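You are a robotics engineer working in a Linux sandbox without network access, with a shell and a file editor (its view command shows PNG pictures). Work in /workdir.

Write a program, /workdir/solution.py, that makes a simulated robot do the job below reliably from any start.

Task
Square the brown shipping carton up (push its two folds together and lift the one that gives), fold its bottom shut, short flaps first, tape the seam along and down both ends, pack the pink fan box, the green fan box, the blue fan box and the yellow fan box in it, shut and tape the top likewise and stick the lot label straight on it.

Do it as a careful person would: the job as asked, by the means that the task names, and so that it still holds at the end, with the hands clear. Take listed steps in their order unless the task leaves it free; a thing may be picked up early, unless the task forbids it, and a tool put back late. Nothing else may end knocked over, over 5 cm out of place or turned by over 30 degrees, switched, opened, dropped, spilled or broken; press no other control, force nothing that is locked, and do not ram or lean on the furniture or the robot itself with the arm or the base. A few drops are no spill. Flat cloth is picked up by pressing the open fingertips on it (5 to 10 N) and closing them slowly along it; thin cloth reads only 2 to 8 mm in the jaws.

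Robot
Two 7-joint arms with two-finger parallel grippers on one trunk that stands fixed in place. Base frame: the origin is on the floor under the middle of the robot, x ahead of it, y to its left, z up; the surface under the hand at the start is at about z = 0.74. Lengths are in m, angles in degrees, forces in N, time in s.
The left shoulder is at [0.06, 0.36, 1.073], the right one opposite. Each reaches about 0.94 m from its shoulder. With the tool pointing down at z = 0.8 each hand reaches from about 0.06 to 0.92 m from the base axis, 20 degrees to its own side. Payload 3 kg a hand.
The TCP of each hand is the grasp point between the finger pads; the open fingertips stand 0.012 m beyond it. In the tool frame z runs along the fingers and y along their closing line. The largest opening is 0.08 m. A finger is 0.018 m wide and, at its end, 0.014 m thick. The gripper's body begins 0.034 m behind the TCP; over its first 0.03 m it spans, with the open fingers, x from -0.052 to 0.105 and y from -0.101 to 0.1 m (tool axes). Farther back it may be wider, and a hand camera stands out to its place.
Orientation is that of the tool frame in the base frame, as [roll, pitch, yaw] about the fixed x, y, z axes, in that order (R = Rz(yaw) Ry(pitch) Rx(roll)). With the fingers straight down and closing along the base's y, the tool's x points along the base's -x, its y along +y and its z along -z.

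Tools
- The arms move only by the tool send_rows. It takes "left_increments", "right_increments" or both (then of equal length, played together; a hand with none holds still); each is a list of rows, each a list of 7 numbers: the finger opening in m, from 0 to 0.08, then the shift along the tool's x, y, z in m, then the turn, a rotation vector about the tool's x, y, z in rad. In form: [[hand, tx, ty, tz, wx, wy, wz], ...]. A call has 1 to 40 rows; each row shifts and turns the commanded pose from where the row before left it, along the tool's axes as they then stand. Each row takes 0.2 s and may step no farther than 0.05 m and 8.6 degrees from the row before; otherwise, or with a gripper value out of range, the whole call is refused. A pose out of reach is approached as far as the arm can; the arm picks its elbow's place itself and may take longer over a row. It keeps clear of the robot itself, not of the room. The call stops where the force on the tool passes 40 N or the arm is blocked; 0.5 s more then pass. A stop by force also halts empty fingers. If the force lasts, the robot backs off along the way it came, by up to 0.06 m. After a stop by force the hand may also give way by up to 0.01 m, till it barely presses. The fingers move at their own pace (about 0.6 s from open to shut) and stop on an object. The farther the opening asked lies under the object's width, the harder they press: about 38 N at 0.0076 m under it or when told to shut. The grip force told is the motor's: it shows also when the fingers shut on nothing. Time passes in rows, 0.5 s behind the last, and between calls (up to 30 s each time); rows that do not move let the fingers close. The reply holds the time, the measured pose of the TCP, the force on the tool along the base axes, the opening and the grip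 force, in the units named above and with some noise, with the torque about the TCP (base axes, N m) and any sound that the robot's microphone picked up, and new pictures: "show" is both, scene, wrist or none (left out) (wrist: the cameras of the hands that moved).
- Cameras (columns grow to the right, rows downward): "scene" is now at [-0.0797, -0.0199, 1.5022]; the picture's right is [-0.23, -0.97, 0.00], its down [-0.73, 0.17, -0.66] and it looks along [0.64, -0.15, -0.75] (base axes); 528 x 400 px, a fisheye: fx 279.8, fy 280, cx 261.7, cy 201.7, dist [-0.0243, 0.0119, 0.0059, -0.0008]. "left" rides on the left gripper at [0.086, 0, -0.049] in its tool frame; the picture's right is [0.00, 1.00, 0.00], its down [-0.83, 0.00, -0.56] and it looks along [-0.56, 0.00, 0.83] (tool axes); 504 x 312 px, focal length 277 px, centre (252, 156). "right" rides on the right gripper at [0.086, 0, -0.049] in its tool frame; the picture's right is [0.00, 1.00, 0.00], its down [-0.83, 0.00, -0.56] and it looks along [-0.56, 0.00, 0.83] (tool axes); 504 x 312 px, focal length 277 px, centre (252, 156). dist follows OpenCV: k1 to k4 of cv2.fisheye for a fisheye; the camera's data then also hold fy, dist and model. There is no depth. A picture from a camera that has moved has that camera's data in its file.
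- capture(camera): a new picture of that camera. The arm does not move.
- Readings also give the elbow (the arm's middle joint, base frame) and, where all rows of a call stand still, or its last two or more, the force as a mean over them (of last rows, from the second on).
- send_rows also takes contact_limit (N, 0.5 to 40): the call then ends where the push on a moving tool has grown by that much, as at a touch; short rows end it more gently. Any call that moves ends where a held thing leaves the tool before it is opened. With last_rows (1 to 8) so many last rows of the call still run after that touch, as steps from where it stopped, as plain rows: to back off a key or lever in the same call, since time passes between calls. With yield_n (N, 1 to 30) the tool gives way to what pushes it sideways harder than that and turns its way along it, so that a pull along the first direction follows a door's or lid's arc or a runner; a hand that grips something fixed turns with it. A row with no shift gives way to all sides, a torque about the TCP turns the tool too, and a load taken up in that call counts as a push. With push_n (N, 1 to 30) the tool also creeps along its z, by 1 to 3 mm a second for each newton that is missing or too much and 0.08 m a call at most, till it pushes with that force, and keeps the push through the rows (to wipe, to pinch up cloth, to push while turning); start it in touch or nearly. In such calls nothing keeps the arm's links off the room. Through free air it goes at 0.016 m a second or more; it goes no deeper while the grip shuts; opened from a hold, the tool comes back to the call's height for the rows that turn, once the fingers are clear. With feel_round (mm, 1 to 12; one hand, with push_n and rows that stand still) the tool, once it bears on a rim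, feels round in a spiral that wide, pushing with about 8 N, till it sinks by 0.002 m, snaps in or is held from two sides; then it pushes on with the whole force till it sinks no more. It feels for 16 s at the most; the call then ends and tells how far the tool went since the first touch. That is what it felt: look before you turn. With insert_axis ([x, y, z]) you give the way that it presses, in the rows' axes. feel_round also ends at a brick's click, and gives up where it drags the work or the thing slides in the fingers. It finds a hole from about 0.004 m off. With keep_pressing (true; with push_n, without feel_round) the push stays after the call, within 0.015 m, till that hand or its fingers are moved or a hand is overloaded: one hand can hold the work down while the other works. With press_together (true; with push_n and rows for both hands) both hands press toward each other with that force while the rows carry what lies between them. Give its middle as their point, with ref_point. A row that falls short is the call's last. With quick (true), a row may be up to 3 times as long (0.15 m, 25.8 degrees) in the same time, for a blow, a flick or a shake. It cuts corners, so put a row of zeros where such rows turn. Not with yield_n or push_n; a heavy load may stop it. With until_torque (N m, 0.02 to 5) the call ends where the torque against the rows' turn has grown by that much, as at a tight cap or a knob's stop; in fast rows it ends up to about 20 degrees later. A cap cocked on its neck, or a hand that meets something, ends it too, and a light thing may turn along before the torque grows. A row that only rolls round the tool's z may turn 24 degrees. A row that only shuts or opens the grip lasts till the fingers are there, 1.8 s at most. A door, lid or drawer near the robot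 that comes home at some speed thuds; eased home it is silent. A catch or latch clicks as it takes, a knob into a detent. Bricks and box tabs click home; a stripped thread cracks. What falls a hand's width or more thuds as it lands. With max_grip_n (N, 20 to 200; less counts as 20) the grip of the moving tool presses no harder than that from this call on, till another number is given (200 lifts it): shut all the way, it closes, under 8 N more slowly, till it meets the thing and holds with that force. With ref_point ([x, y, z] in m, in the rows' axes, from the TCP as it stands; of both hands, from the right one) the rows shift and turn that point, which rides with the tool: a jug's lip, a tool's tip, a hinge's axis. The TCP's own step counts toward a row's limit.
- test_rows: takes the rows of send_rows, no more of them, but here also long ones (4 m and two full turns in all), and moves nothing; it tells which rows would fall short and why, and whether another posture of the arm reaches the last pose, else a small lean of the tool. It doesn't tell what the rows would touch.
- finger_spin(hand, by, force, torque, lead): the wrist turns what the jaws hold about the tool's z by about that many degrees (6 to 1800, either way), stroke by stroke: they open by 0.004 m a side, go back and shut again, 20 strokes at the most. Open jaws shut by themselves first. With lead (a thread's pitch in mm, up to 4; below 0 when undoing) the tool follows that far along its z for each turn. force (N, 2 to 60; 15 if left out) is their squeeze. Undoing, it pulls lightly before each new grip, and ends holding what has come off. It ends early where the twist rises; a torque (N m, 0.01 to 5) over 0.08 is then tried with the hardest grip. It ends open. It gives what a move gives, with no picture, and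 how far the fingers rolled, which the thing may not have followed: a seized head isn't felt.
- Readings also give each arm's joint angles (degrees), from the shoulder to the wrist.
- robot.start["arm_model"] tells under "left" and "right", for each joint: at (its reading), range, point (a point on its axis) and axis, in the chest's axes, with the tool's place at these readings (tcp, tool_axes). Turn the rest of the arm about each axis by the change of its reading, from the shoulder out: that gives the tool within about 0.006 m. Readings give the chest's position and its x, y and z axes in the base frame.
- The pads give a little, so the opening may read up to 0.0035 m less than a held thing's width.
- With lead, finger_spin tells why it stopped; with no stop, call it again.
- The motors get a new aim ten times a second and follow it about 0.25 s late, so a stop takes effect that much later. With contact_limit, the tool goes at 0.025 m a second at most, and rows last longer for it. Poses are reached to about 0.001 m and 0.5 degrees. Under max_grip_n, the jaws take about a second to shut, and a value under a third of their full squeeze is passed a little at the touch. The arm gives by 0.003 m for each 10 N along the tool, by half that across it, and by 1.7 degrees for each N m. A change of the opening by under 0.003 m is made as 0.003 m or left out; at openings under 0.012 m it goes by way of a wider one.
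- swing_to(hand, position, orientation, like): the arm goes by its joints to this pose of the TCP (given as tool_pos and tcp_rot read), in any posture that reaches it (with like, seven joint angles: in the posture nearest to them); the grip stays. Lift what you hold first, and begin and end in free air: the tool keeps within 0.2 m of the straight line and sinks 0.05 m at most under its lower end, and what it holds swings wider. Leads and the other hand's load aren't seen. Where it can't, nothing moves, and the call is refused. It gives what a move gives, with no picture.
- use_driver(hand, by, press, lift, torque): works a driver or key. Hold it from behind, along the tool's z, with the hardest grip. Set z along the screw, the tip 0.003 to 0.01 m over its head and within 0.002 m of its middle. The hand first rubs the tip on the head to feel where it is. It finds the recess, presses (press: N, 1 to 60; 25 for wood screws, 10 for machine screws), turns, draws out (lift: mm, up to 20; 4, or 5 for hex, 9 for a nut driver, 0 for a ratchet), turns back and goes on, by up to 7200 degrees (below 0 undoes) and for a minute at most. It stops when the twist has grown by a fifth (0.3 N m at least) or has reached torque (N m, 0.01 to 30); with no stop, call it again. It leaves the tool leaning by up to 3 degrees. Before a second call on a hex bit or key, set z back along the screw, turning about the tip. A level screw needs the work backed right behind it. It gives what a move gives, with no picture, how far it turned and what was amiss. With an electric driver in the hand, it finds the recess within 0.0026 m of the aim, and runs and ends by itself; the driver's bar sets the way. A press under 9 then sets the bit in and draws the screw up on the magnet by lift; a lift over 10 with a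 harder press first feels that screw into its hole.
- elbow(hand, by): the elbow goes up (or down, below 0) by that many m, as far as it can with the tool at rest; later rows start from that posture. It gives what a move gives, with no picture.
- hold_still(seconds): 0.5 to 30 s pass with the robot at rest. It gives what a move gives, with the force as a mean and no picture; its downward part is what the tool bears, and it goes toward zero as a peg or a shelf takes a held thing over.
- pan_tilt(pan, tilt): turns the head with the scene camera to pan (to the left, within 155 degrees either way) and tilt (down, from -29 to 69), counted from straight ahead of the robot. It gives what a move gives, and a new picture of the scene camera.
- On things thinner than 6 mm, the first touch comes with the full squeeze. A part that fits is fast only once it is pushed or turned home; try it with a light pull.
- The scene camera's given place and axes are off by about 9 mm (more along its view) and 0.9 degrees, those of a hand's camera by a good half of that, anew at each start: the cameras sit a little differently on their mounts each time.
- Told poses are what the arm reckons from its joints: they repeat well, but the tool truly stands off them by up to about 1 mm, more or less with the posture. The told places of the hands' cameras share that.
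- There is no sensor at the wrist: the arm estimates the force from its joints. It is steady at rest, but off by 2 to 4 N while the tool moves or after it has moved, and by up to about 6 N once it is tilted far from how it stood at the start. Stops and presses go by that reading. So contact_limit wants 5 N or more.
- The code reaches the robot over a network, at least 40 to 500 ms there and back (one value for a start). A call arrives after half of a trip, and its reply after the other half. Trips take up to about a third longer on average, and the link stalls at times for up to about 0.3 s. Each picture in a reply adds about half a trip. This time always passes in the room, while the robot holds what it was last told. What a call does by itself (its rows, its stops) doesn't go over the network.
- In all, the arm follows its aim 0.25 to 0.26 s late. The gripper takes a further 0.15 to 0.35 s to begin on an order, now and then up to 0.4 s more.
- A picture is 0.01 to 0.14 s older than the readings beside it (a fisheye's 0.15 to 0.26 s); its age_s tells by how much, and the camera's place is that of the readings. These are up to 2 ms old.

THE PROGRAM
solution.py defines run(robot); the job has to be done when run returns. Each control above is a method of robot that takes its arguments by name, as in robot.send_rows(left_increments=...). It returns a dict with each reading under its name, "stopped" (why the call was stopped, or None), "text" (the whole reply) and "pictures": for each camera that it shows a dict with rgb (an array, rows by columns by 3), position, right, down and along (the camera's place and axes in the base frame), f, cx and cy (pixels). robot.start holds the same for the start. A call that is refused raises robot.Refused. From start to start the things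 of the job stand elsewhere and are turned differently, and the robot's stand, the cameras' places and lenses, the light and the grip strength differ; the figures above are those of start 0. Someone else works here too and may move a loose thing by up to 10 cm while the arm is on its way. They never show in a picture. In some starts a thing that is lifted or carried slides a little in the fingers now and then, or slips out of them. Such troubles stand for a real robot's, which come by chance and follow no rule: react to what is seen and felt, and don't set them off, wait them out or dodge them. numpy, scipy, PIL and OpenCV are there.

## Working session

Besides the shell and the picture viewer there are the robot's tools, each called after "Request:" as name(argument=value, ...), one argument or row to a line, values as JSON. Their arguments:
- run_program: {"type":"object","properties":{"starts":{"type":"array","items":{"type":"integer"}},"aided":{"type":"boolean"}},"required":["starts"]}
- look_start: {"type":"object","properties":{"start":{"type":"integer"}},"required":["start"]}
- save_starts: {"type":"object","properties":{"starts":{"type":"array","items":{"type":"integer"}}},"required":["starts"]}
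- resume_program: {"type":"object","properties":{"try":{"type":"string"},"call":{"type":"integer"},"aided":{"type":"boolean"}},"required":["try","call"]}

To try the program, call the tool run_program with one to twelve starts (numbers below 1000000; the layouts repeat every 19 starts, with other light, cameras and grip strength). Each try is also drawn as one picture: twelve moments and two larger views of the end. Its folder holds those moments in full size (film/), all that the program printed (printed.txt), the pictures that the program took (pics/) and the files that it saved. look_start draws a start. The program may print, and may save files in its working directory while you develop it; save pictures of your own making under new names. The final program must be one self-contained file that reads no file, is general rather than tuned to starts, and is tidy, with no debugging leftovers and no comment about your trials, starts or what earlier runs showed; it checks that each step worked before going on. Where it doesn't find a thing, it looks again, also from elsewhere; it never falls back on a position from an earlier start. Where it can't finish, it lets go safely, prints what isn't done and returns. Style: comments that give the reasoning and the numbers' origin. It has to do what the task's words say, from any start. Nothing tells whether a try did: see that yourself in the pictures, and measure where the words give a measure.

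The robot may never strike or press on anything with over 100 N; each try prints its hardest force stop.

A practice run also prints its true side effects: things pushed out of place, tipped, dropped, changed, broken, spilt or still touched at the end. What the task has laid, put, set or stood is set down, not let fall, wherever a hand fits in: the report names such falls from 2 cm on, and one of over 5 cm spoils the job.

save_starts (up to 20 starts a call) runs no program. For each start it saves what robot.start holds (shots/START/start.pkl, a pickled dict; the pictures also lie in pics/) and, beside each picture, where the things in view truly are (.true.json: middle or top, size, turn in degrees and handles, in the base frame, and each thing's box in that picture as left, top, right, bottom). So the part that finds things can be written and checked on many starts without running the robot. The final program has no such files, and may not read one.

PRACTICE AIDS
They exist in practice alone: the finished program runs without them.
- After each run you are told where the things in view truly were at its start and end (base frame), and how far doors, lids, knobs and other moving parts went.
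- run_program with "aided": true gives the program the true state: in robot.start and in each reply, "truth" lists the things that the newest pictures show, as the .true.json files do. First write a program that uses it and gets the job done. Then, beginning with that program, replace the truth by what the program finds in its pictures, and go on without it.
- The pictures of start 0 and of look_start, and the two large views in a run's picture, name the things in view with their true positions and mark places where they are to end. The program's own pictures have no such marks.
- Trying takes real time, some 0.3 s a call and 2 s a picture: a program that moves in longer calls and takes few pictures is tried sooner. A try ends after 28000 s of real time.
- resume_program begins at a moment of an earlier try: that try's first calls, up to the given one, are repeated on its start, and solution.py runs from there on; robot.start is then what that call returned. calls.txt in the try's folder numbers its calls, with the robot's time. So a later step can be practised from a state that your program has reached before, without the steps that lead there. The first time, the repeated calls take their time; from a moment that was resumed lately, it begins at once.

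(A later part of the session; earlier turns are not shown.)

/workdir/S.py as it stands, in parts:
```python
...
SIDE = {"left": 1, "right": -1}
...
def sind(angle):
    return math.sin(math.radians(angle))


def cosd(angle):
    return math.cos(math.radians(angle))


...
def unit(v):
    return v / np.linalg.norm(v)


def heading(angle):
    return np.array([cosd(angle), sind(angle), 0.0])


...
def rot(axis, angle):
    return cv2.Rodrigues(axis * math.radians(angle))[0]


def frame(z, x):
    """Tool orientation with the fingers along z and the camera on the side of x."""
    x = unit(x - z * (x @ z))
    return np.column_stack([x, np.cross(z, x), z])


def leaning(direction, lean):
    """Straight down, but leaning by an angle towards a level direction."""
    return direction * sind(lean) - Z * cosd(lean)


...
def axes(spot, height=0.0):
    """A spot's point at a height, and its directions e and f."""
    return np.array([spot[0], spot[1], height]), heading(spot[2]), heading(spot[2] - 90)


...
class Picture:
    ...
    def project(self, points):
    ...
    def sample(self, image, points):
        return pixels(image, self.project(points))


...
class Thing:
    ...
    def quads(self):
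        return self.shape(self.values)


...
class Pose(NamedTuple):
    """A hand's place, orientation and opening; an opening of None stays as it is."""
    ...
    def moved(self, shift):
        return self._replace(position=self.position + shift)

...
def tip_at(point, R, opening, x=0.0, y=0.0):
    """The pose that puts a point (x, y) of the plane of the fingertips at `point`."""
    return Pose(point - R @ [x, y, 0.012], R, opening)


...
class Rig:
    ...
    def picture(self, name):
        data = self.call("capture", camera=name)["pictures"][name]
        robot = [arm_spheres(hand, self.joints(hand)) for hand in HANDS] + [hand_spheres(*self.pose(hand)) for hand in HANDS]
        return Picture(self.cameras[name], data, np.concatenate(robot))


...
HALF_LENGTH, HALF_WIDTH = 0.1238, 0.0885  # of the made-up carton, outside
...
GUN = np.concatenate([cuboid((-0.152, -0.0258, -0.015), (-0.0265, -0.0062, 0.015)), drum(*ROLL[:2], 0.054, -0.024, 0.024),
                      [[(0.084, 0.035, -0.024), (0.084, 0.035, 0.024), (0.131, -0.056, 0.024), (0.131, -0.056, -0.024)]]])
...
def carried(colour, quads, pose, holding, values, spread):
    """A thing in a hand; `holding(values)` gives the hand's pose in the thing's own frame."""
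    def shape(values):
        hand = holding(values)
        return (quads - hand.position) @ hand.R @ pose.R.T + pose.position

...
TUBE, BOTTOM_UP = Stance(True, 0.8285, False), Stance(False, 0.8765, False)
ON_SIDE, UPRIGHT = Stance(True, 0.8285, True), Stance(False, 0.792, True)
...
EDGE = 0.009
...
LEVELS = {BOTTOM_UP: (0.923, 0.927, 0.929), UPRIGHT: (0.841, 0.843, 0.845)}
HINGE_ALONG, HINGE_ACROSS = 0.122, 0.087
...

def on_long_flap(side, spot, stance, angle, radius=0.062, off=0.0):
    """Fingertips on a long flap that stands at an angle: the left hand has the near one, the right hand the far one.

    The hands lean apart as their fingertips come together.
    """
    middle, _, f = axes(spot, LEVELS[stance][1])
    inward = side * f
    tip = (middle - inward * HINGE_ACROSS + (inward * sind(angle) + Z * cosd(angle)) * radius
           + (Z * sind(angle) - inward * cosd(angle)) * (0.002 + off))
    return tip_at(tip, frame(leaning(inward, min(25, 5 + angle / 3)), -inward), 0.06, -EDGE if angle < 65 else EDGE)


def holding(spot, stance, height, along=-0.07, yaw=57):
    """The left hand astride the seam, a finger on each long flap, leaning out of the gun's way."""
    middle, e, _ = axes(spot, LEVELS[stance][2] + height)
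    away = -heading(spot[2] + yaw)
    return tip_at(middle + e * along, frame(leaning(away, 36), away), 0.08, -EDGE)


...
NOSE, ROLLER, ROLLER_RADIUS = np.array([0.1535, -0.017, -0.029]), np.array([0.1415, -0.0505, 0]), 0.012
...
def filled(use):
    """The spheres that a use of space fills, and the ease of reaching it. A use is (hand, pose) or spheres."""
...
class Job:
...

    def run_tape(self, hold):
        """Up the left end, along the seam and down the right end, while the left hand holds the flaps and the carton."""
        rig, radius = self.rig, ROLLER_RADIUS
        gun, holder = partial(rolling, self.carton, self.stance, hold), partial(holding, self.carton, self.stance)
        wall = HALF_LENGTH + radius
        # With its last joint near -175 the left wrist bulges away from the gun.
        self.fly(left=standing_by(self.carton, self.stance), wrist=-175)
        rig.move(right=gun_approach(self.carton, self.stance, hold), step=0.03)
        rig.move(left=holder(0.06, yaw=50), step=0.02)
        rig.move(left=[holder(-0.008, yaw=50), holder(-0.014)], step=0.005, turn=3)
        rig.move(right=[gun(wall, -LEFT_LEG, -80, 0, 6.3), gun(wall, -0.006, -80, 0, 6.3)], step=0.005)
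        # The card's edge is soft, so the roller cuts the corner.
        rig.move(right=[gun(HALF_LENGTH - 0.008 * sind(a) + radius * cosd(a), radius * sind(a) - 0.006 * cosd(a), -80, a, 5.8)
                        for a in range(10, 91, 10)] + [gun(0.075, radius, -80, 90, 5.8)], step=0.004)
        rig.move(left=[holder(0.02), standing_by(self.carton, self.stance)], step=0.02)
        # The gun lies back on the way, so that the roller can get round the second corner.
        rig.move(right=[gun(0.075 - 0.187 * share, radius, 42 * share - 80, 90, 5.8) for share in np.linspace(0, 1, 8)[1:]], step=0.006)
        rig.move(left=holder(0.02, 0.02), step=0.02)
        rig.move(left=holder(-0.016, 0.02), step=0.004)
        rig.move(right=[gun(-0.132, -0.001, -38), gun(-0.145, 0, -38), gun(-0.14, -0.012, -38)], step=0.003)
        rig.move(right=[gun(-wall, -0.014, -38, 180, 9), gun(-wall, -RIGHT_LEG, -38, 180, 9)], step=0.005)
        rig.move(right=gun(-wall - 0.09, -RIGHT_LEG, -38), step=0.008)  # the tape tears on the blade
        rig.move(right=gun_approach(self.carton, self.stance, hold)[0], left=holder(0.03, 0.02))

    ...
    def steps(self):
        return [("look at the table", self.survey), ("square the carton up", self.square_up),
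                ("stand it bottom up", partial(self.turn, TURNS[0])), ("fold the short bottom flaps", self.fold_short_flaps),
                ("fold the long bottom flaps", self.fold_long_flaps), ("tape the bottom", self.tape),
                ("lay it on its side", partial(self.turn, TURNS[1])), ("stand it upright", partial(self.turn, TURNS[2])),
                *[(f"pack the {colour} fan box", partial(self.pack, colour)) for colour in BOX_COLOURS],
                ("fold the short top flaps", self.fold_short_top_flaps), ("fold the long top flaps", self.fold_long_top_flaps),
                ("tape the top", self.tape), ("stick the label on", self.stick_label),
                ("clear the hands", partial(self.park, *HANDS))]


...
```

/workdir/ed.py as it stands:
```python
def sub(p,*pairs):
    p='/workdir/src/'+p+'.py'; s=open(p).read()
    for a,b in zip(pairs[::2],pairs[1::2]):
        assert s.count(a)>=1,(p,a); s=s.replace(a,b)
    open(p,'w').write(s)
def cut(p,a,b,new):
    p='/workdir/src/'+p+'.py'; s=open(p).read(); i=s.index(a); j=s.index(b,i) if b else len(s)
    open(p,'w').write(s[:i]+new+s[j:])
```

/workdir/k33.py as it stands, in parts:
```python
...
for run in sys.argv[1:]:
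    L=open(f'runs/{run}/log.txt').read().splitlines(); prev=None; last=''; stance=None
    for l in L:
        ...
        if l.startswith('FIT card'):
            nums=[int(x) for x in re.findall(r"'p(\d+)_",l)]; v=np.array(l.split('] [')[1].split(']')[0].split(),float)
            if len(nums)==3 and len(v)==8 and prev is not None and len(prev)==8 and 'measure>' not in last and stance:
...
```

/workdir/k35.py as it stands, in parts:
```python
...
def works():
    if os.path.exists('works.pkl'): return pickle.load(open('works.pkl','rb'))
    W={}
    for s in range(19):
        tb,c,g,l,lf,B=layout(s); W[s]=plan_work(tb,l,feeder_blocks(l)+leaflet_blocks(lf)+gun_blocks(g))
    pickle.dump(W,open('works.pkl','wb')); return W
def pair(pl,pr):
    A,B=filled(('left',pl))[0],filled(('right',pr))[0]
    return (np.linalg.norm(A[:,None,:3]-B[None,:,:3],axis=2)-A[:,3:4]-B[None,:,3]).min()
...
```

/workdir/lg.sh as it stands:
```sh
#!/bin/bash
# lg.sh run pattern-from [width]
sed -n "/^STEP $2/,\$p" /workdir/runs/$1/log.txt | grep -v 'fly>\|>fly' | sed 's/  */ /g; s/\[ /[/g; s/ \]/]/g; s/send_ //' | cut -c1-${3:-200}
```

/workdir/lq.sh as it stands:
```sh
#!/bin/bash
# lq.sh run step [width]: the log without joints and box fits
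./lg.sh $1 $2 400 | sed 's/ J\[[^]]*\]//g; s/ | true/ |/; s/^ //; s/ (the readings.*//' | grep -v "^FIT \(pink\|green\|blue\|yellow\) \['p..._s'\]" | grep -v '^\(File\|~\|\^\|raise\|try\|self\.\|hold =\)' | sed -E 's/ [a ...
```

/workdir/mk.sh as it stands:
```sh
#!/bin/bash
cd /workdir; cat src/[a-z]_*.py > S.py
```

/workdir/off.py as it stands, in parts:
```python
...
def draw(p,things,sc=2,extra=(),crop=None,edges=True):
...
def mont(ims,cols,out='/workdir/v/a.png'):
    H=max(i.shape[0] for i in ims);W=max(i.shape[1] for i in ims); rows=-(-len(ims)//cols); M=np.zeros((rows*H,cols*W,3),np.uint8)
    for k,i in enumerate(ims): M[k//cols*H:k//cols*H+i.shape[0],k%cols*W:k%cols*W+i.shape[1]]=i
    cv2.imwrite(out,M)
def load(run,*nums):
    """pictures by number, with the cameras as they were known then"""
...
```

```bash
cd /workdir && cat > k36.py <<'EOF'
from k35 import *
def olf(side, spot, stance, angle, radius=0.062, off=0.0, a=0, tw=0):
    middle, e, f = axes(spot, LEVELS[stance][1])
    inward = side * f
    normal = Z * sind(angle) - inward * cosd(angle)
    tip = middle - inward * HINGE_ACROSS + (inward * sind(angle) + Z * cosd(angle)) * radius + normal * (0.002 + off) + e*a*side
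    return tip_at(tip, rot(normal, tw) @ frame(leaning(inward, min(25, 5 + angle / 3)), -inward), 0.06, -EDGE if angle < 65 else EDGE)
W=works()
for a,b,tl,tr in ((0,0,15,0),(0,0,-15,0),(0,0,15,15),(0,0,-15,-15),(0.02,0.02,15,15),(0.02,0.02,-15,-15),(0.02,0.02,-15,0),(0.02,0.02,15,0)):
    out=[]; mg=[]
    for s,w in W.items():
        g=[]
        P=lambda side,st,*k,**kw:olf(side,w,st,*k,**kw,a=a if side>0 else b,tw=tl if side>0 else tr)
        g.append(min(pair(P(1,BOTTOM_UP,0,off=0.02).moved(Z*z),P(-1,BOTTOM_UP,0,off=0.02).moved(Z*z)) for z in (0,0.1)))
        g+=[pair(P(1,BOTTOM_UP,an),P(-1,BOTTOM_UP,an)) for an in (30,60,84)]
        g.append(min(pair(P(1,UPRIGHT,0,off=0.02).moved(Z*z),P(-1,UPRIGHT,90,0.05)) for z in (0,0.05,0.1)))
        g+=[pair(P(1,UPRIGHT,an),P(-1,UPRIGHT,90,0.05)) for an in (30,60,84)]
        out.append(g); mg.append([min(filled((h,P(sd,st,an)))[1] for st in LEVELS for an in (0,60,84)) for h,sd in SIDE.items()])
    out=np.array(out); print(a,b,tl,tr,'min',out.min(0).round(3),'median',np.median(out,0).round(3),np.min(mg,0).round(1))
EOF
python k36.py
```

```text
0 0 15 0 min [-0.023 -0.026  0.001 -0.03  -0.029 -0.017  0.007 -0.01 ] median [ 0.013  0.016  0.032 -0.005  0.003  0.018  0.036  0.007] [3.6 5. ]
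0 0 -15 0 min [-0.1   -0.05   0.001 -0.021 -0.089 -0.037 -0.013 -0.016] median [-0.046 -0.015  0.03  -0.005 -0.048 -0.     0.02   0.007] [4.8 5. ]
0 0 15 15 min [ 0.02   0.001  0.003 -0.034 -0.044 -0.032 -0.    -0.017] median [ 0.052  0.038  0.035 -0.002 -0.011  0.003  0.029  0.004] [3.6 3.6]
0 0 -15 -15 min [-0.095 -0.05  -0.001 -0.015 -0.091 -0.04  -0.002 -0.004] median [-0.062 -0.014  0.031 -0.002 -0.044 -0.     0.029  0.009] [4.8 4.8]
0.02 0.02 15 15 min [ 0.044  0.032  0.011 -0.026 -0.021 -0.011 -0.    -0.009] median [ 0.078  0.06   0.043 -0.003  0.011  0.025  0.036  0.006] [3.2 3.6]
0.02 0.02 -15 -15 min [-0.102 -0.041  0.002  0.004 -0.059 -0.02   0.019  0.018] median [-0.04  -0.016  0.038  0.007 -0.023  0.004  0.043  0.018] [4.8 4.7]
0.02 0.02 -15 0 min [-0.066 -0.034  0.003 -0.012 -0.076 -0.03   0.009  0.007] median [-0.042 -0.009  0.039  0.003 -0.028  0.002  0.04   0.014] [4.8 4.8]
0.02 0.02 15 0 min [ 0.008  0.002  0.005 -0.021 -0.011  0.001  0.01  -0.001] median [ 0.049  0.036  0.042 -0.002  0.025  0.037  0.036  0.009] [3.2 4.8]
```

```bash
cd /workdir && cat > /tmp/p.py <<'EOF'
from ed import *
cut('e_poses','def on_long_flap','def holding','''def on_long_flap(side, spot, stance, angle, radius=0.062, off=0.0):
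    """Fingertips on a long flap that stands at an angle: the left hand has the near one, the right hand the far one.

    Each hand keeps to its own side, for the arms to pass, and they lean apart as their fingertips come together.
    """
    middle, e, f = axes(spot, LEVELS[stance][1])
    inward = side * f
    normal = Z * sind(angle) - inward * cosd(angle)
    tip = middle + side * e * 0.025 - inward * HINGE_ACROSS + (inward * sind(angle) + Z * cosd(angle)) * radius
    R = rot(normal, 15 * cosd(angle)) @ frame(leaning(inward, min(25, 5 + angle / 3)), -inward)
    return tip_at(tip + normal * (0.002 + off), R, 0.06, -EDGE if angle < 65 else EDGE)


''')
EOF
python /tmp/p.py; ./mk.sh; for s in 4 9 3 0 1; do echo == $s; ./lq.sh 071_start$s 5 230 | grep "FIT card\|TRUEHOLD\|LETGO" | cut -c1-210 | head -7; done
```

```text
== 4
FIT gun ['p036_l'] [67.3428 -0.1345 0.0024] m0.58 n73 | [0.353, -0.3, 1.182] 93.0 91 TRUEHOLD 67.2 -0.1342 0.0028
FIT gun ['p037_l'] [67.6726 -0.1366 0.0025] m0.55 n68 | [0.353, -0.304, 1.178] 93.0 91 TRUEHOLD 68.1 -0.1352 0.0031
FIT card ['p038_s', 'p039_l', 'p040_r'] [0.4767 -0.1972 80.5683 2.8382 89.9498 101.8557 91.5719 101.9981] m0.82 n592 | [0.392, -0.18, 0.876] -100.0 90 bbf=90.4 bw=90.9 fbf=90.4 ftf=2.8 lbf=92.6 lw=89.1 rbf=91.9
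FIT card ['p042_s'] [0.4773 -0.1969 82.2689 2.398 89.9498 89.9834 90.4176 90.1739] m0.94 n239 | [0.392, -0.18, 0.876] -100.0 90 bbf=90.4 bw=90.9 fbf=90.4 ftf=2.8 lbf=92.6 lw=89.1 rbf=91.9 rw=89.1
FIT card ['p043_s', 'p044_l', 'p045_r'] [0.5193 -0.2084 80.1636 -0.804 3.4241 3.4904 0.8807 3.2813] m0.90 n587 | [0.521, -0.208, 0.915] -100.0 180 bbf=90.3 bw=90.9 fbf=90.4 ftf=1.0 lbf=92.0 lw=89.1 rbf=91.3 rw=
FIT card ['p047_s'] [0.5178 -0.2087 79.9331 -1.0346 1.8238 4.1907 0.7848 3.1485] m0.96 n186 | [0.521, -0.208, 0.915] -100.0 180 bbf=90.3 btf=1.2 bw=90.9 fbf=90.4 ftf=1.0 lbf=92.0 lw=89.1 rbf=91.3 rw=89.1
FIT card ['p048_s', 'p049_l', 'p050_r'] [0.4861 -0.2011 78.9336 -1.6896 2.0224 -0.1754 0.6859 1.8966] m0.79 n505 | [0.57, -0.217, 0.792] -101.0 90 bbf=90.3 btf=1.1 bw=90.8 fbf=90.4 ftf=1.0 lbf=90.7 lw=89.2 rbf=
== 9
FIT gun ['p038_l'] [68.9832 -0.1321 0.0032] m0.56 n70 | [0.351, -0.3, 1.184] 96.0 93 TRUEHOLD 69.3 -0.1315 0.0032
FIT gun ['p039_l'] [69.0674 -0.1351 0.0037] m0.54 n68 | [0.35, -0.306, 1.178] 96.0 92 TRUEHOLD 70.1 -0.1330 0.0034
FIT card ['p040_s', 'p041_l', 'p042_r'] [0.5274 -0.1972 80.3839 2.0818 87.1495 141.2028 90.1132 92.3125] m0.86 n649 | [0.442, -0.182, 0.876] -100.0 90 bbf=90.4 btf=1.3 bw=90.7 fbf=90.4 ftf=2.4 lbf=91.5 lw=89.3 
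LETGO <run_path>.Trouble: the tape does not hold the seam ['tape:1772']
FIT card ['p043_s', 'p044_l', 'p045_r'] [0.5275 -0.1978 80.2722 2.3414 86.3783 94.5181 89.9687 175.4233] m0.86 n670 | [0.442, -0.182, 0.876] -100.0 90 bbf=90.4 btf=1.3 bw=90.7 fbf=90.4 ftf=2.4 lbf=91.5 lw=89.3 
FIT gun ['p050_l'] [70.8664 -0.1353 0.0034] m0.65 n80 | [0.344, -0.299, 1.182] 99.0 94 TRUEHOLD 70.8 -0.1348 0.0040
FIT gun ['p051_l'] [71.9828 -0.1377 0.0032] m0.53 n68 | [0.337, -0.306, 1.177] 102.0 95 TRUEHOLD 73.3 -0.1352 0.0029
== 3
FIT gun ['p038_l'] [72.9725 -0.1375 0.0043] m0.65 n74 | [0.337, -0.299, 1.181] 103.0 96 TRUEHOLD 73.4 -0.1366 0.0040
FIT gun ['p039_l'] [75.2517 -0.1394 0.0036] m0.59 n66 | [0.331, -0.305, 1.176] 108.0 97 TRUEHOLD 75.9 -0.1371 0.0039
FIT card ['p040_s', 'p041_l', 'p042_r'] [0.4693 -0.1974 79.0514 -0.2749 90. 113.5387 90. 88.4419] m0.85 n611 | [0.384, -0.181, 0.876] -101.0 90 bbf=90.5 bw=89.9 fbf=90.5 ftf=1.7 lbf=93.9 lw=90.1 rbf=93.7 rw=90.
LETGO <run_path>.Trouble: the tape does not hold the seam ['tape:1772']
FIT card ['p043_s', 'p044_l', 'p045_r'] [0.4691 -0.1973 78.8564 -0.679 86.8616 90.3522 85.0832 119.9263] m0.86 n653 | [0.384, -0.181, 0.876] -101.0 90 bbf=90.5 bw=89.9 fbf=90.5 ftf=1.7 lbf=93.9 lw=90.1 rbf=93.7
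FIT gun ['p050_l'] [73.9528 -0.1382 0.0039] m0.65 n67 | [0.336, -0.297, 1.181] 105.0 97 TRUEHOLD 74.7 -0.1375 0.0035
FIT gun ['p051_l'] [75.1408 -0.1396 0.0037] m0.59 n64 | [0.333, -0.305, 1.177] 108.0 98 TRUEHOLD 76.5 -0.1379 0.0031
== 0
FIT gun ['p034_l'] [70.2431 -0.1351 0.0042] m0.59 n73 | [0.344, -0.3, 1.183] 98.0 94 TRUEHOLD 71.1 -0.1343 0.0030
FIT gun ['p035_l'] [71.7637 -0.1381 0.0039] m0.49 n62 | [0.341, -0.306, 1.178] 102.0 95 TRUEHOLD 72.3 -0.1357 0.0039
LETGO <run_path>.Trouble: the tape gun does not sit in the hand as it should ['tape:1766', 'measure_hold:1720']
FIT card ['p036_s', 'p037_l', 'p038_r'] [0.5302 -0.1989 70.604 3.0279 92.0861 96.4824 90.7598 179.309] m0.87 n660 | [0.45, -0.169, 0.876] -109.0 90 bbf=90.3 bw=91.4 fbf=90.3 ftf=2.2 lbf=91.3 lw=88.6 rbf=91.5 rw
FIT gun ['p043_l'] [71.7036 -0.1364 0.0043] m0.70 n86 | [0.342, -0.299, 1.179] 101.0 95 TRUEHOLD 72.1 -0.1358 0.0035
FIT gun ['p044_l'] [71.5007 -0.1392 0.0048] m0.54 n64 | [0.341, -0.304, 1.175] 101.0 94 TRUEHOLD 72.2 -0.1363 0.0043
FIT card ['p045_s', 'p046_l', 'p047_r'] [0.5307 -0.1992 70.581 2.7986 95.2008 95.0648 90.1587 176.5526] m0.86 n640 | [0.45, -0.169, 0.876] -109.0 90 bbf=90.4 bw=91.4 fbf=90.3 ftf=1.9 lbf=91.3 lw=88.6 rbf=91.5 r
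== 1
FIT gun ['p037_l'] [83.5041 -0.1371 0.004] m0.73 n67 | [0.315, -0.301, 1.185] 119.0 104 TRUEHOLD 83.8 -0.1360 0.0031
FIT gun ['p038_l'] [83.0371 -0.1395 0.0035] m0.68 n65 | [0.313, -0.309, 1.175] 122.0 104 TRUEHOLD 84.3 -0.1399 0.0030
FIT card ['p039_s', 'p040_l', 'p041_r'] [0.472 -0.1635 74.6945 1.8691 86.6608 95.8809 87.8321 94.9472] m0.86 n644 | [0.389, -0.138, 0.876] -106.0 90 bbf=90.4 bw=91.3 fbf=90.3 ftf=1.9 lbf=91.6 lw=88.7 rbf=92.3 r
LETGO <run_path>.Trouble: the tape does not hold the seam ['tape:1772']
FIT card ['p042_s', 'p043_l', 'p044_r'] [0.472 -0.1634 74.5797 1.5938 85.7473 89.7664 92.9414 172.3546] m0.88 n647 | [0.389, -0.138, 0.876] -106.0 90 bbf=90.4 bw=91.3 fbf=90.3 ftf=1.9 lbf=91.6 lw=88.7 rbf=92.3 
FIT gun ['p049_l'] [83.5102 -0.1371 0.0038] m0.72 n67 | [0.314, -0.302, 1.185] 119.0 104 TRUEHOLD 83.9 -0.1365 0.0033
FIT gun ['p050_l'] [82.9564 -0.1392 0.0039] m0.67 n64 | [0.315, -0.309, 1.176] 121.0 103 TRUEHOLD 83.9 -0.1391 0.0029
```

```bash
cd /workdir && cat > k37.py <<'EOF'
from off import *
ims=[]
for run,n,spot in (('071_start9',40,(0.5274,-0.1972,80.38)),('071_start3',40,(0.4693,-0.1974,79.05)),('071_start0',36,(0.5302,-0.1989,70.6)),('071_start1',39,(0.472,-0.1635,74.7))):
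    P=load(run,n,n+1,n+2); top=0.929
    middle, e, f = axes(spot, top)
    places = [(middle + e * along, Z) for along in np.linspace(-0.11, 0.11, 9)]
    places += [(middle + side * e * HALF_LENGTH - Z * depth, side * e) for side in (1, -1) for depth in (0.012, 0.03)]
    def contrast(point, normal, picture):
        points = point + f * np.array([[-0.008], [0.008], [-0.055], [0.055]])
        if unit(picture.data["position"] - point) @ normal < 0.2 or picture.sample(picture.clear, points).min() < 1: return 0
        s = picture.sample(abs(picture.chroma) / (picture.bright + 1), points); return s[:2].min() / s[2:].mean()
    for p in P: print(run,p.tag,np.round([contrast(*w,p) for w in places],1))
    for p in P[1:]:
        c=p.project(middle[None]-Z*0.02)[0].astype(int); im=draw(p,[],2,extra=[pt+f*np.array([[-0.008],[0.008]]) for pt,_ in places],crop=(c[0]-95,max(0,c[1]-80),c[0]+95,c[1]+120)); ims.append(im)
mont(ims,4)
EOF
python k37.py
```

```text
071_start9 p040_scene [2.2 2.  2.1 2.1 2.1 2.1 2.1 2.1 2.2 0.  0.  0.  0. ]
071_start9 p041_left [0.8 0.9 1.1 1.4 1.7 1.9 1.9 1.9 1.8 2.  1.8 0.  0. ]
071_start9 p042_right [1.7 1.9 1.9 1.5 1.3 1.2 1.2 1.1 1.2 0.  0.  1.  1. ]
071_start3 p040_scene [2.1 2.1 2.1 2.1 2.1 2.1 2.1 2.1 2.2 0.  0.  0.  0. ]
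071_start3 p041_left [2.6 2.2 2.1 2.1 2.1 2.1 2.  1.9 1.8 2.  1.9 0.  0. ]
071_start3 p042_right [1.6 2.1 2.  1.5 1.4 1.4 1.5 1.5 1.8 0.  0.  1.  1. ]
071_start0 p036_scene [2.1 2.  2.1 2.1 2.1 2.  2.1 2.1 2.2 0.  0.  0.  0. ]
071_start0 p037_left [2.7 2.2 2.2 2.2 2.1 2.1 1.9 1.8 1.6 1.7 1.6 0.  0. ]
071_start0 p038_right [1.5 1.9 2.  1.8 1.7 1.7 1.8 1.9 2.1 0.  0.  1.  1. ]
071_start1 p039_scene [2.1 2.1 2.1 2.1 2.1 2.1 2.1 2.1 2.2 0.  0.  0.  0. ]
071_start1 p040_left [0.8 0.9 1.1 1.4 1.7 1.8 1.8 1.8 1.7 1.  1.  0.  0. ]
071_start1 p041_right [1.7 2.  1.9 1.7 1.7 1.7 1.8 1.8 2.1 0.  0.  2.1 1. ]
```

View /workdir/v/a.png

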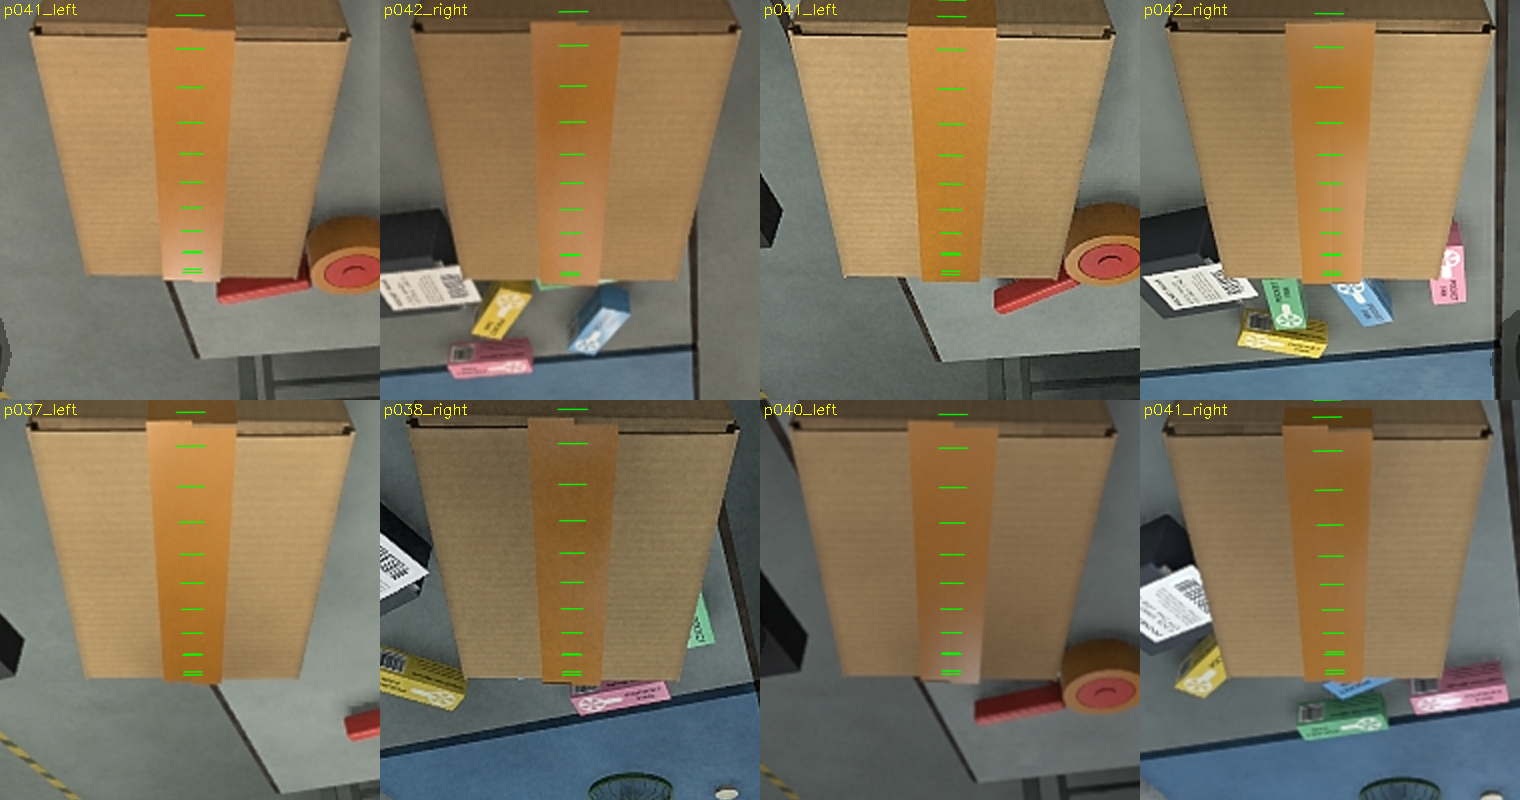

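```bash
cd /workdir && cat > k38.py <<'EOF'
from off import *
import sys,re
# k38 run [step]: both end walls after each taping
ims=[]
for run in sys.argv[1:]:
    L=open(f'runs/{run}/log.txt').read().splitlines(); gun=0; st=BOTTOM_UP; k=0
    for l in L:
        if 'tape the top' in l: st=UPRIGHT
        if 'run_tape' in l: gun=1
        if l.startswith('FIT card') and gun:
            gun=0; nums=[int(x) for x in re.findall(r"'p(\d+)_",l)]; v=np.array(l.split('] [')[1].split(']')[0].split(),float)
            m,e,f=axes(v[:3],LEVELS[st][2]); row=[]
            for p,side in zip(load(run,*nums[1:]),(1,-1)):
                u,w=np.meshgrid(np.arange(-0.06,0.06,0.001),np.arange(-0.03,0.085,0.001))
                pts=m+side*e*(HALF_LENGTH+np.minimum(w,0))[...,None]+f*u[...,None]-Z*np.maximum(w,0)[...,None]
                uv=np.float32(p.project(pts)); im=cv2.remap(p.data['rgb'][:,:,::-1],uv,None,cv2.INTER_LINEAR)
                for d in (0,25,50): im[30+d,:8]=(0,255,0)
                row.append(im)
            im=np.hstack(row+[np.zeros((row[0].shape[0],6,3),np.uint8)]); cv2.putText(im,f'{run[4:]} {k}'+('T' if st==UPRIGHT else ''),(3,10),0,0.4,(255,255,0),1); ims.append(im); k+=1
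mont(ims,5)
EOF
python k38.py 071_start4 071_start9 071_start3 071_start0 071_start1; ./lq.sh 071_start9 5 170 | grep run_tape | head -16
```

```text
426.0 run_tape:1740 R [0.567 -0.036 1.159] F[1 0 -4] o0.022 
429.0 run_tape:1741 L [0.521 -0.267 1.004] F[-2 1 -1] o0.080 
433.2 run_tape:1742 L [0.522 -0.267 0.943] F[-1 3 20] o0.080 
438.2 run_tape:1743 R [0.556 -0.098 1.197] F[1 5 -5] o0.022 rip, rip 
443.1 run_tape:1745 R [0.548 -0.142 1.215] F[0 1 4] o0.022 rip, rip 
446.7 run_tape:1747 L [0.383 -0.121 1.004] F[0 0 -1] o0.080 rip, rip 
455.5 run_tape:1749 R [0.509 -0.362 1.18] F[-1 3 3] o0.022 rip, rip, rip, rip, rip 
461.9 run_tape:1749 R [0.483 -0.511 1.124] F[0 4 3] o0.022 rip, rip, rip, rip 
464.6 run_tape:1750 L [0.535 -0.178 0.964] F[-1 1 0] o0.080 
467.2 run_tape:1751 L [0.537 -0.178 0.943] F[-2 3 25] o0.080 
471.0 run_tape:1752 R [0.48 -0.53 1.11] F[-2 2 -5] o0.022 
475.0 run_tape:1753 R [0.484 -0.513 1.071] F[0 -1 -3] o0.023 
478.6 run_tape:1754 R [0.465 -0.614 1.057] F[0 3 -4] o0.023 snap 
481.2 run_tape:1755 L [0.536 -0.178 0.974] F[-2 1 -2] o0.080 R [0.371 -0.577 1.208] F[-1 3 -4] o0.023 
597.2 run_tape:1740 R [0.557 -0.035 1.161] F[0 1 -5] o0.022 
600.1 run_tape:1741 L [0.516 -0.266 1.004] F[0 2 -2] o0.080 
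```

View /workdir/v/a.png

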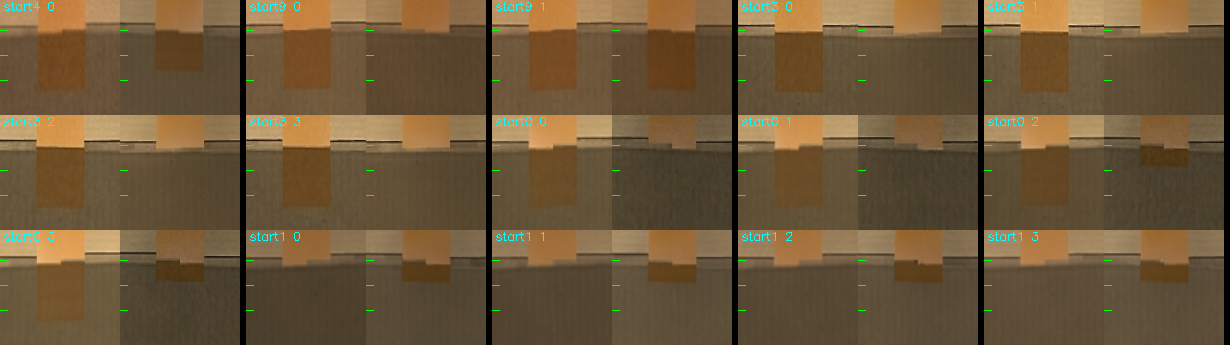

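```bash
cd /workdir && for s in 4 9 3 0 1; do echo == $s; ./lq.sh 071_start$s 5 170 | grep "run_tape:174[035]\|run_tape:175[234]" | sed -E 's/^[0-9.]+ run_tape:17//; s/ R \[[^]]*\]//; s/ o0\.0[0-9]+//; s/rip,? ?/r/g' | tr '\n' '|' | sed 's/|40 F/\n40 F/g'; echo; done; grep -n "roller\|ROLLER" lib4.py lib5.py | head -20; head -30 runs/071_start9/calls.txt | cut -c1-150 | head -5; ls runs/071_start9 | grep -v "^p[0-9]"
```

```text
== 4
40 F[0 0 -6] |43 F[1 5 -5] rr|45 F[1 0 4] rr|52 F[2 -2 -6] |53 F[0 -4 -5] r|54 F[0 0 -6] snap |
== 9
40 F[1 0 -4] |43 F[1 5 -5] rr|45 F[0 1 4] rr|52 F[-2 2 -5] |53 F[0 -1 -3] |54 F[0 3 -4] snap 
40 F[0 1 -5] |43 F[0 4 -4] rr|45 F[-2 1 7] rr|52 F[0 3 -4] |53 F[-1 0 -3] r|54 F[0 4 -5] snap |
== 3
40 F[-1 0 -5] |43 F[0 3 -7] rr|45 F[0 0 4] rr|52 F[-1 -2 -6] |53 F[-2 -4 -5] |54 F[-1 -1 -9] snap 
40 F[1 -3 -6] |43 F[0 3 -6] rr|45 F[1 -1 4] rr|52 F[-1 -3 -7] |53 F[-3 -6 -6] |54 F[-3 0 -9] snap 
40 F[0 -1 -6] |43 F[0 4 -3] rr|45 F[0 -2 1] rr|52 F[-1 -2 -7] |53 F[-3 -5 -7] |54 F[-2 -2 -8] 
40 F[0 -1 -5] |43 F[-1 3 -5] rr|45 F[0 1 -3] rrr|52 F[-1 0 -7] |53 F[-2 -6 -6] |54 F[-1 -1 -8] snap |
== 0
40 F[-2 0 -4] |43 F[0 6 -4] rr|45 F[-1 4 7] rrr|52 F[-2 0 -1] |53 F[-1 -3 -2] |54 F[1 3 -3] snap 
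40 F[-1 1 -3] |43 F[1 5 -4] rr|45 F[-2 4 6] rr|52 F[-2 -2 -2] |53 F[-2 -3 -2] |54 F[2 2 -2] snap 
40 F[-1 1 -4] |43 F[1 5 -5] rr|45 F[-2 4 8] rr|52 F[1 0 -1] |53 F[0 -2 -2] r|54 F[0 1 -4] snap 
40 F[0 -1 -4] |43 F[0 4 -7] rr|45 F[-1 2 7] rr|52 F[0 0 -2] |53 F[-2 -3 -1] |54 F[0 0 -4] snap |
== 1
40 F[1 0 -1] |43 F[2 3 -1] |45 F[2 1 7] rr|52 F[-1 -1 -1] |53 F[0 -1 -1] r|54 F[1 0 -3] snap 
40 F[0 1 -3] |43 F[0 3 -1] |45 F[2 3 8] rr|52 F[1 0 -2] |53 F[0 -1 -3] |54 F[-1 2 -1] snap 
40 F[0 -3 -3] |43 F[1 2 -4] |45 F[1 1 9] rr|52 F[-1 0 -1] |53 F[-2 -1 0] |54 F[-1 0 -4] snap 
40 F[0 0 -4] |43 F[0 4 -3] |45 F[0 2 9] rr|52 F[-1 -2 -2] |53 F[0 -1 -2] |54 F[2 1 -2] snap |
1 1.3 s pan_tilt
2 2.8 s send_rows
3 5.5 s swing_to
4 8.7 s swing_to
5 9.7 s send_rows
calls.txt
film
film.png
log.txt
pics
printed.txt
solution.py
state0.pkl
state1.pkl
state10.pkl
state11.pkl
state12.pkl
state13.pkl
state2.pkl
state3.pkl
state4.pkl
state5.pkl
state6.pkl
state7.pkl
state8.pkl
state9.pkl
```

```bash
cd /workdir && cat > k39.py <<'EOF'
from off import *
P=load('071_start9',38)+load('071_start1',37)
ims=[]
for p,h in zip(P,((69.3,-0.1315,0.0032),(83.8,-0.136,0.0031))):
    pose=Pose(*p.k['pose']['right'])
    pts=np.array([[ROLLER+ROLLER_RADIUS*heading(a)+Z*z for a in range(0,361,30)] for z in (-0.024,0.024)])
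    g=carried('gun',GUN,pose,gun_holding,h,(1,1,1)); r=carried('gun',pts,pose,gun_holding,h,(1,1,1)).quads()
    ims.append(draw(p,[g],2,extra=list(r),edges=False,crop=(90,0,420,312)))
mont(ims,2)
EOF
python k39.py
```

```text
(no output)
```

View /workdir/v/a.png

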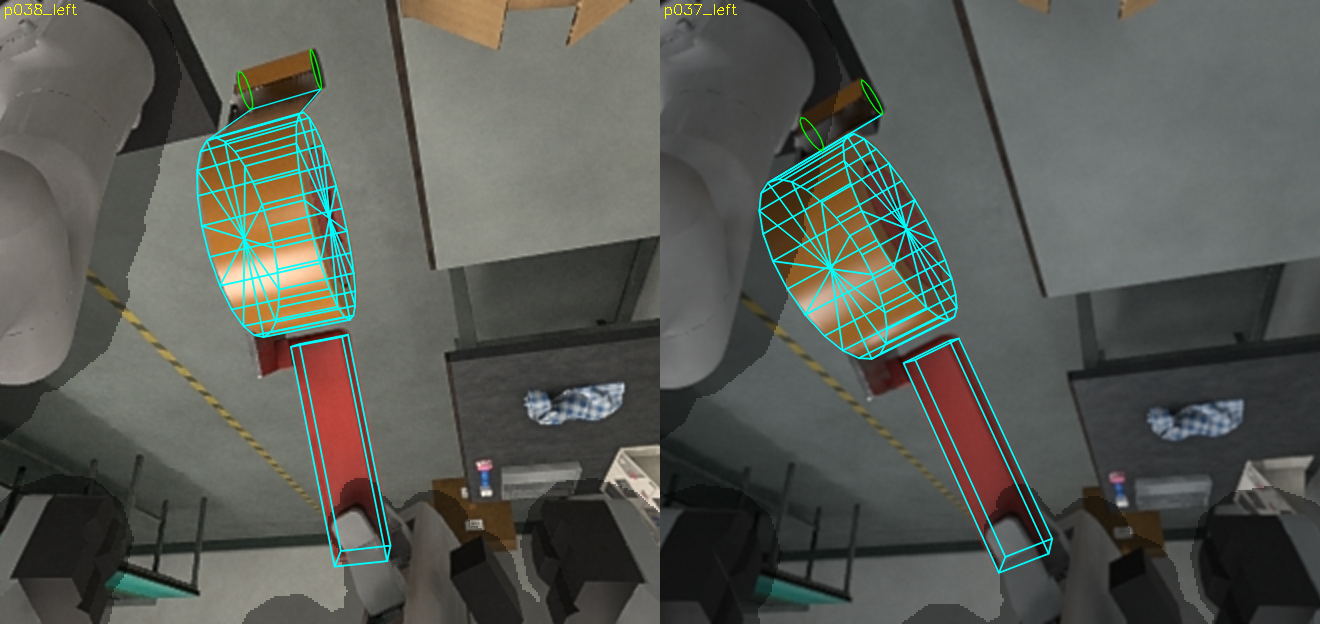

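```bash
cd /workdir && grep -l "tape" e*.py lib*.py | tr '\n' ' '; grep -n "def " lib3.py lib4.py lib5.py | cut -c1-110; sed -n '/def tape/,/^def [a-su-z]/p' lib4.py | head -70
```

```text
e15.py e22.py e4.py lib1.py lib2.py lib3.py lib3.py:2:def sind(a): return math.sin(math.radians(a))
lib3.py:3:def cosd(a): return math.cos(math.radians(a))
lib3.py:4:def az(a): return np.array([cosd(a),sind(a),0.])
lib3.py:5:def JJ(b,tag=''): print(tag,'L',np.round(J(b,'left')).astype(int),'R',np.round(J(b,'right')).astype(
lib3.py:6:def down(yaw): return rot(Z,yaw)@DOWN
lib3.py:7:def end_hand(side,c,e,roll,half,tilt=None):
lib3.py:11:def ends(b,L,**k): return b.move(left=[end_hand(1,*a) for a in L],right=[end_hand(-1,*a) for a in L
lib3.py:12:def turn(b,c0,a0,r0,c1,a1,r1):
lib3.py:24:def carton(b):
lib3.py:27:def short2(b,C,a,rim,deep):
lib3.py:29:    def at(s,lat,h): return (np.array([*C[:2],rim+h+0.012])+s*e*(0.122-lat+0.054)+f*0.027,R,0.08)
lib3.py:30:    def both(L,**k): return b.move(left=[at(1,*a) for a in L],right=[at(-1,*a) for a in L],**k)
lib3.py:38:def flap_hand(C,a,rim,s,ang,r=0.062,off=0.0,lean=25):
lib3.py:44:def long2(b,C,a,rim):
lib3.py:46:    def both(L,**k): return b.move(left=[at(-1,*k) for k in L],right=[at(1,*k) for k in L],**k)
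lib3.py:56:def hold_pose(C,a,top,h,eh=0.07,dirn=55,lean=30):
lib3.py:60:def gun_pick(b,g0,yaw,pitch=65):
lib3.py:68:def gun_state(b):
lib3.py:73:def gpose(roller,gam,d,dl,r=0.130):
lib3.py:75:def FG(b,tag,C,d,dl,r):
lib3.py:79:def go(b,h,w,j7=None):
lib3.py:88:def turn(b,c0,a0,c1,a1):
lib3.py:100:def hold_pose(C,a,top,h,eh=0.055,dirn=57,lean=36):
lib3.py:103:def tape_pose(C,d,dl,r,e,h,gam,phi,N):
lib3.py:108:def tape(b,C,a,top,dl,r,N=5.5,leg=0.06):
lib3.py:135:def tape(b,C,a,top,dl,r,N=5.8,leg=0.06):
lib3.py:159:def gun_back(b,g0,yaw,dl,r):
lib3.py:166:def cpose(b,cam='scene'):
lib3.py:170:def end_hand(side,c,e,roll,half,tilt=None,tl=None):
lib3.py:175:def turn(b,c0,a0,c1,a1,tl=6):
lib4.py:1:def box_pick(b,c,yaw,off=0.018,z=0.771):
lib4.py:9:def in_pose(C,a,de,th,z,o=None,df=0.027):
lib4.py:12:def boxes(b,C,a,cam='left'):
lib4.py:15:def short3(b,C,a,rim,P,wait):
lib4.py:17:    def at(s,lat,h): return (np.array([*C[:2],rim+h+0.012])+s*e*(0.122-lat+0.054)+f*0.027,R,0.08)
lib4.py:18:    def both(L,**k): return b.move(left=[at(1,*a) for a in L],right=[at(-1,*a) for a in L],**k)
lib4.py:25:def pin_pose(C,a,rim,h,df,lean):
lib4.py:28:def corner_hand(s,C,a,rim,lat,h,df,roll,t=20):
lib4.py:32:def corner_hand(s,C,a,rim,lat,h,df,roll,o=0.08,outer=False,t=20):
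lib5.py:1:def lab_hand(T,u,th,o,side=1):
lib5.py:5:def lab(b,cam='scene'):
lib5.py:8:def postures(hand,p,R):
lib5.py:32:def posture(hand,p,R):
lib5.py:36:def go2(b,h,w):
lib5.py:38:def go2(b,h,w):
```

```bash
cd /workdir && sed -n '68,78p;103,158p' lib3.py | cut -c1-260; ./lg.sh 071_start9 5 400 | grep "run_tape:175[1-4]" | head -4 | cut -c1-150; grep -n "FIT card" runs/071_start9/log.txt | sed -n '8,11p' | cut -c1-180
```

```text
def gun_state(b):
    """true gun frame in the tool frame"""
    g=G(b); p,R=b.pose('right'); hd=np.array(g['handles'][0]); c=np.array(g['centre']); print(g)
    v=R.T@(c-p); print('centre in tool',v,'delta',np.degrees(np.arctan2(v[2],-v[0])),'r',np.hypot(v[0],v[2]))
    return np.degrees(np.arctan2(v[2],-v[0])),np.hypot(v[0],v[2])
def gpose(roller,gam,d,dl,r=0.130):
    Gm=gunframe(gam,d); return roller+Gm@(np.array([-r,-0.017,0])-ROLLER),Gm@rot(Y,-dl)@DOWN,0.0
def FG(b,tag,C,d,dl,r):
    L=b.last; p,R=b.pose('right'); Gm=R@(rot(Y,-dl)@DOWN).T; ro=p-Gm@(np.array([-r,-0.017,0])-ROLLER)-C; Fo=np.array(L['right_contact_force']); s=np.cross(Z,d)
    print(tag,'roller e,lat,h',np.round([ro@d,ro@s,ro[2]],4),'F',np.round([Fo@d,Fo@s,Fo[2]],1),'T',np.round(np.array(L['right_wrist_torque'])@s,2),'o',L['right_opening'],'LF',L['left_contact_force'],str(L.get('heard',''))[:60])
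SHO={'left':np.array([0.06,0.36,1.073]),'right':np.array([0.06,-0.36,1.073])}
def tape_pose(C,d,dl,r,e,h,gam,phi,N):
    """roller centre at (e,h); surface normal phi (0 start wall, 90 top, 180 far wall); N wanted push"""
    n=-d*cosd(phi)+Z*sind(phi); ro=C+d*e+Z*h
    p,R,o=gpose(ro,gam,d,dl,r); soft=np.cross(np.cross(Z,d),unit(ro-p))
    return p-N*(0.0004*Z*n[2]+0.0003*n+0.0029*soft*(soft@n)),R,o
def tape(b,C,a,top,dl,r,N=5.5,leg=0.06):
    d=-az(a); C=np.array([*C[:2],top]); L=0.1238; rr=0.012
    W=lambda *k:tape_pose(C,d,dl,r,*k); P=lambda t:FG(b,t,C,d,dl,r)
    b.move(right=[(b.cmd['right'][0]*[1,1,0]+Z*(top+0.36),None),W(0.2,0.10,285,0,0)])
    f=np.cross(az(a),Z)
    b.move(right=[up(W(0.1,0.10,280,0,0),f*0.08),up(W(-0.1,0.10,280,0,0),f*0.05),W(-0.17,0.05,280,0,0),W(-0.16,-leg,280,0,0)],step=0.03); JJ(b,'start'); P('free'); keep(b,'right','t0'); keep(b,'scene','s0')
    b.move(right=W(-L-rr,-leg,280,0,N),step=0.005); P('wall')
    b.move(right=W(-L-rr,-0.03,280,0,N),step=0.005); P('wall')
    b.move(right=W(-L-rr,-0.003,280,0,N),step=0.005); P('wall')
    for ph in (30,60,90):
        b.move(right=[W(-L-rr*cosd(k),rr*sind(k)-0.003*cosd(k),280,k,N) for k in (ph-20,ph-10,ph)],step=0.004); P(ph)
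    b.move(right=W(-0.1,rr,280,90,N),step=0.005); P('top')
    b.move(right=W(-0.075,rr,280,90,N),step=0.005); P('top'); print(A(b)); keep(b,'right','t1')
    H=lambda *k,**kw:hold_pose(C,a,top,*k,**kw)
    b.move(left=[H(0.012),up(H(0.03),az(a+80)*0.12),up(H(0.03),az(a+60)*0.25)],step=0.02); print(A(b)); P('alone')
    for e in (-0.03,0.02,0.07,0.112):
        b.move(right=W(e,rr,280+32*(e+0.075)/0.187,90,N),step=0.006); P(e)
    H2=lambda h:H(h,eh=-0.02,dirn=35,lean=25)
    b.move(left=[up(H2(0.05),az(a+30)*0.12),H2(0.02)]); b.move(left=H2(-0.006),step=0.003); P('held'); JJ(b)
    for ph in (120,150,180):
        b.move(right=[W(L-rr*cosd(k),rr*sind(k)+0.003*cosd(k),312,k,N) for k in (ph-30,ph-20,ph-10,ph)],step=0.004); P(ph)
    for h in (-0.03,-leg):
        b.move(right=W(L+rr,h,312,180,N),step=0.005); P(h)
    keep(b,'right','t2'); JJ(b)
    b.move(right=W(L+rr+0.09,-leg,312,180,0),step=0.008); P('off')
    b.move(right=W(0.25,0.05,290,180,0),left=[H2(0.03)]); P('away')
    b.move(left=up(H2(0.1),az(a+30)*0.25)); print(A(b)); keep(b,'scene','s3')
def tape(b,C,a,top,dl,r,N=5.8,leg=0.06):
    d=-az(a); C=np.array([*C[:2],top]); L=0.1238; rr=0.012
    W=lambda *k:tape_pose(C,d,dl,r,*k); P=lambda t:FG(b,t,C,d,dl,r)
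    b.move(right=[(b.cmd['right'][0]*[1,1,0]+Z*(top+0.36),None),W(0.2,0.10,285,0,0)])
    f=np.cross(az(a),Z)
    b.move(right=[up(W(0.1,0.10,280,0,0),f*0.08),up(W(-0.1,0.10,280,0,0),f*0.05),W(-0.17,0.05,280,0,0),W(-0.16,-leg,280,0,0)],step=0.03); JJ(b,'start')
    b.move(right=W(-L-rr,-leg,280,0,6.3),step=0.005); P('wall')
    b.move(right=W(-L-rr,-0.006,280,0,6.3),step=0.005); P('wall')
    corner=lambda s,k,g:W(s*(L-0.008*sind(k)+rr*cosd(k)),rr*sind(k)-0.006*cosd(k),g,90+s*(90-k),N)
    for ph in (30,60,90):
        b.move(right=[corner(-1,k,280) for k in (ph-20,ph-10,ph)],step=0.004); P(ph)
    b.move(right=W(-0.075,rr,280,90,N),step=0.005); P('top')
    H=lambda *k,**kw:hold_pose(C,a,top,*k,**kw)
    b.move(left=[H(0.02),up(H(0.05,0.03,57,20),-f*0.16)],step=0.02); JJ(b,'aside')
    b.move(right=[W(e,rr,280+42*(e+0.075)/0.187,90,N) for e in np.linspace(-0.075,0.112,8)[1:]],step=0.006); P('end')
    b.move(left=H(0.02,-0.02),step=0.02); b.move(left=H(-0.016,-0.02),step=0.004); P('held'); JJ(b)
    for e,h in ((0.132,-0.001),(0.145,0.0),(0.140,-0.012)):
        b.move(right=W(e,h,322,0,0),step=0.003); P((e,h))
    for h in (-0.014,-0.03,-leg):
        b.move(right=W(L+rr,h,322,180,9),step=0.005); P(h)
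    keep(b,'right','t2'); JJ(b)
    b.move(right=W(L+rr+0.09,-leg,322,180,0),step=0.008); P('off')
    b.move(right=W(0.25,0.05,290,180,0),left=[H(0.03,-0.02)]); P('away')
    b.move(left=up(H(0.15,-0.12,57,15),-f*0.05)); go(b,'left',(np.array([0.5,0.2,1.1]),DOWN)); print(A(b)); keep(b,'scene','s3')
 467.2 tape>run_tape:1751 L [0.537 -0.178 0.943] F[-2 3 25] o0.080 J[-110 -31 161 112 31 3 -197] 
 471.0 tape>run_tape:1752 R [0.48 -0.53 1.11] F[-2 2 -5] o0.022 J[-34 8 -3 107 32 110 -39] 
 475.0 tape>run_tape:1753 R [0.484 -0.513 1.071] F[0 -1 -3] o0.023 J[-32 8 -3 112 32 104 -40] 
 478.6 tape>run_tape:1754 R [0.465 -0.614 1.057] F[0 3 -4] o0.023 J[-41 18 -3 100 27 111 -47] snap 
136:FIT card ['p024_s', 'p025_l', 'p026_r'] [ 0.5318 -0.1991 80.0015 -1.5113  4.8297 -2.2864  0.7328  2.2484] m0.73 n508 | true [0.442, -0.186, 0.876] -100.0 90 bbf=0.0 btf=0.0 bw=
141:FIT card ['p027_s'] [ 0.5328 -0.1962 82.1266 -2.2786  3.7194 -2.4353  0.3915  2.9714] m0.89 n290 | true [0.442, -0.186, 0.876] -100.0 90 bbf=0.0 btf=0.0 bw=89.8 fbf=0.0 ftf=0.0
151:FIT card ['p028_s', 'p029_l', 'p030_r'] [ 0.5331 -0.1984 80.0567 -0.7021 68.8927 -2.23   90.      2.3486] m0.71 n500 | true [0.444, -0.184, 0.876] -100.0 90 bbf=0.0 btf=0.0 bw=
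165:FIT card ['p031_s', 'p032_l', 'p033_r'] [ 0.5329 -0.1987 80.1101  1.1607 87.9848 47.806  84.4999 49.0689] m0.80 n594 | true [0.447, -0.182, 0.876] -100.0 90 bbf=46.9 btf=0.0 bw
```

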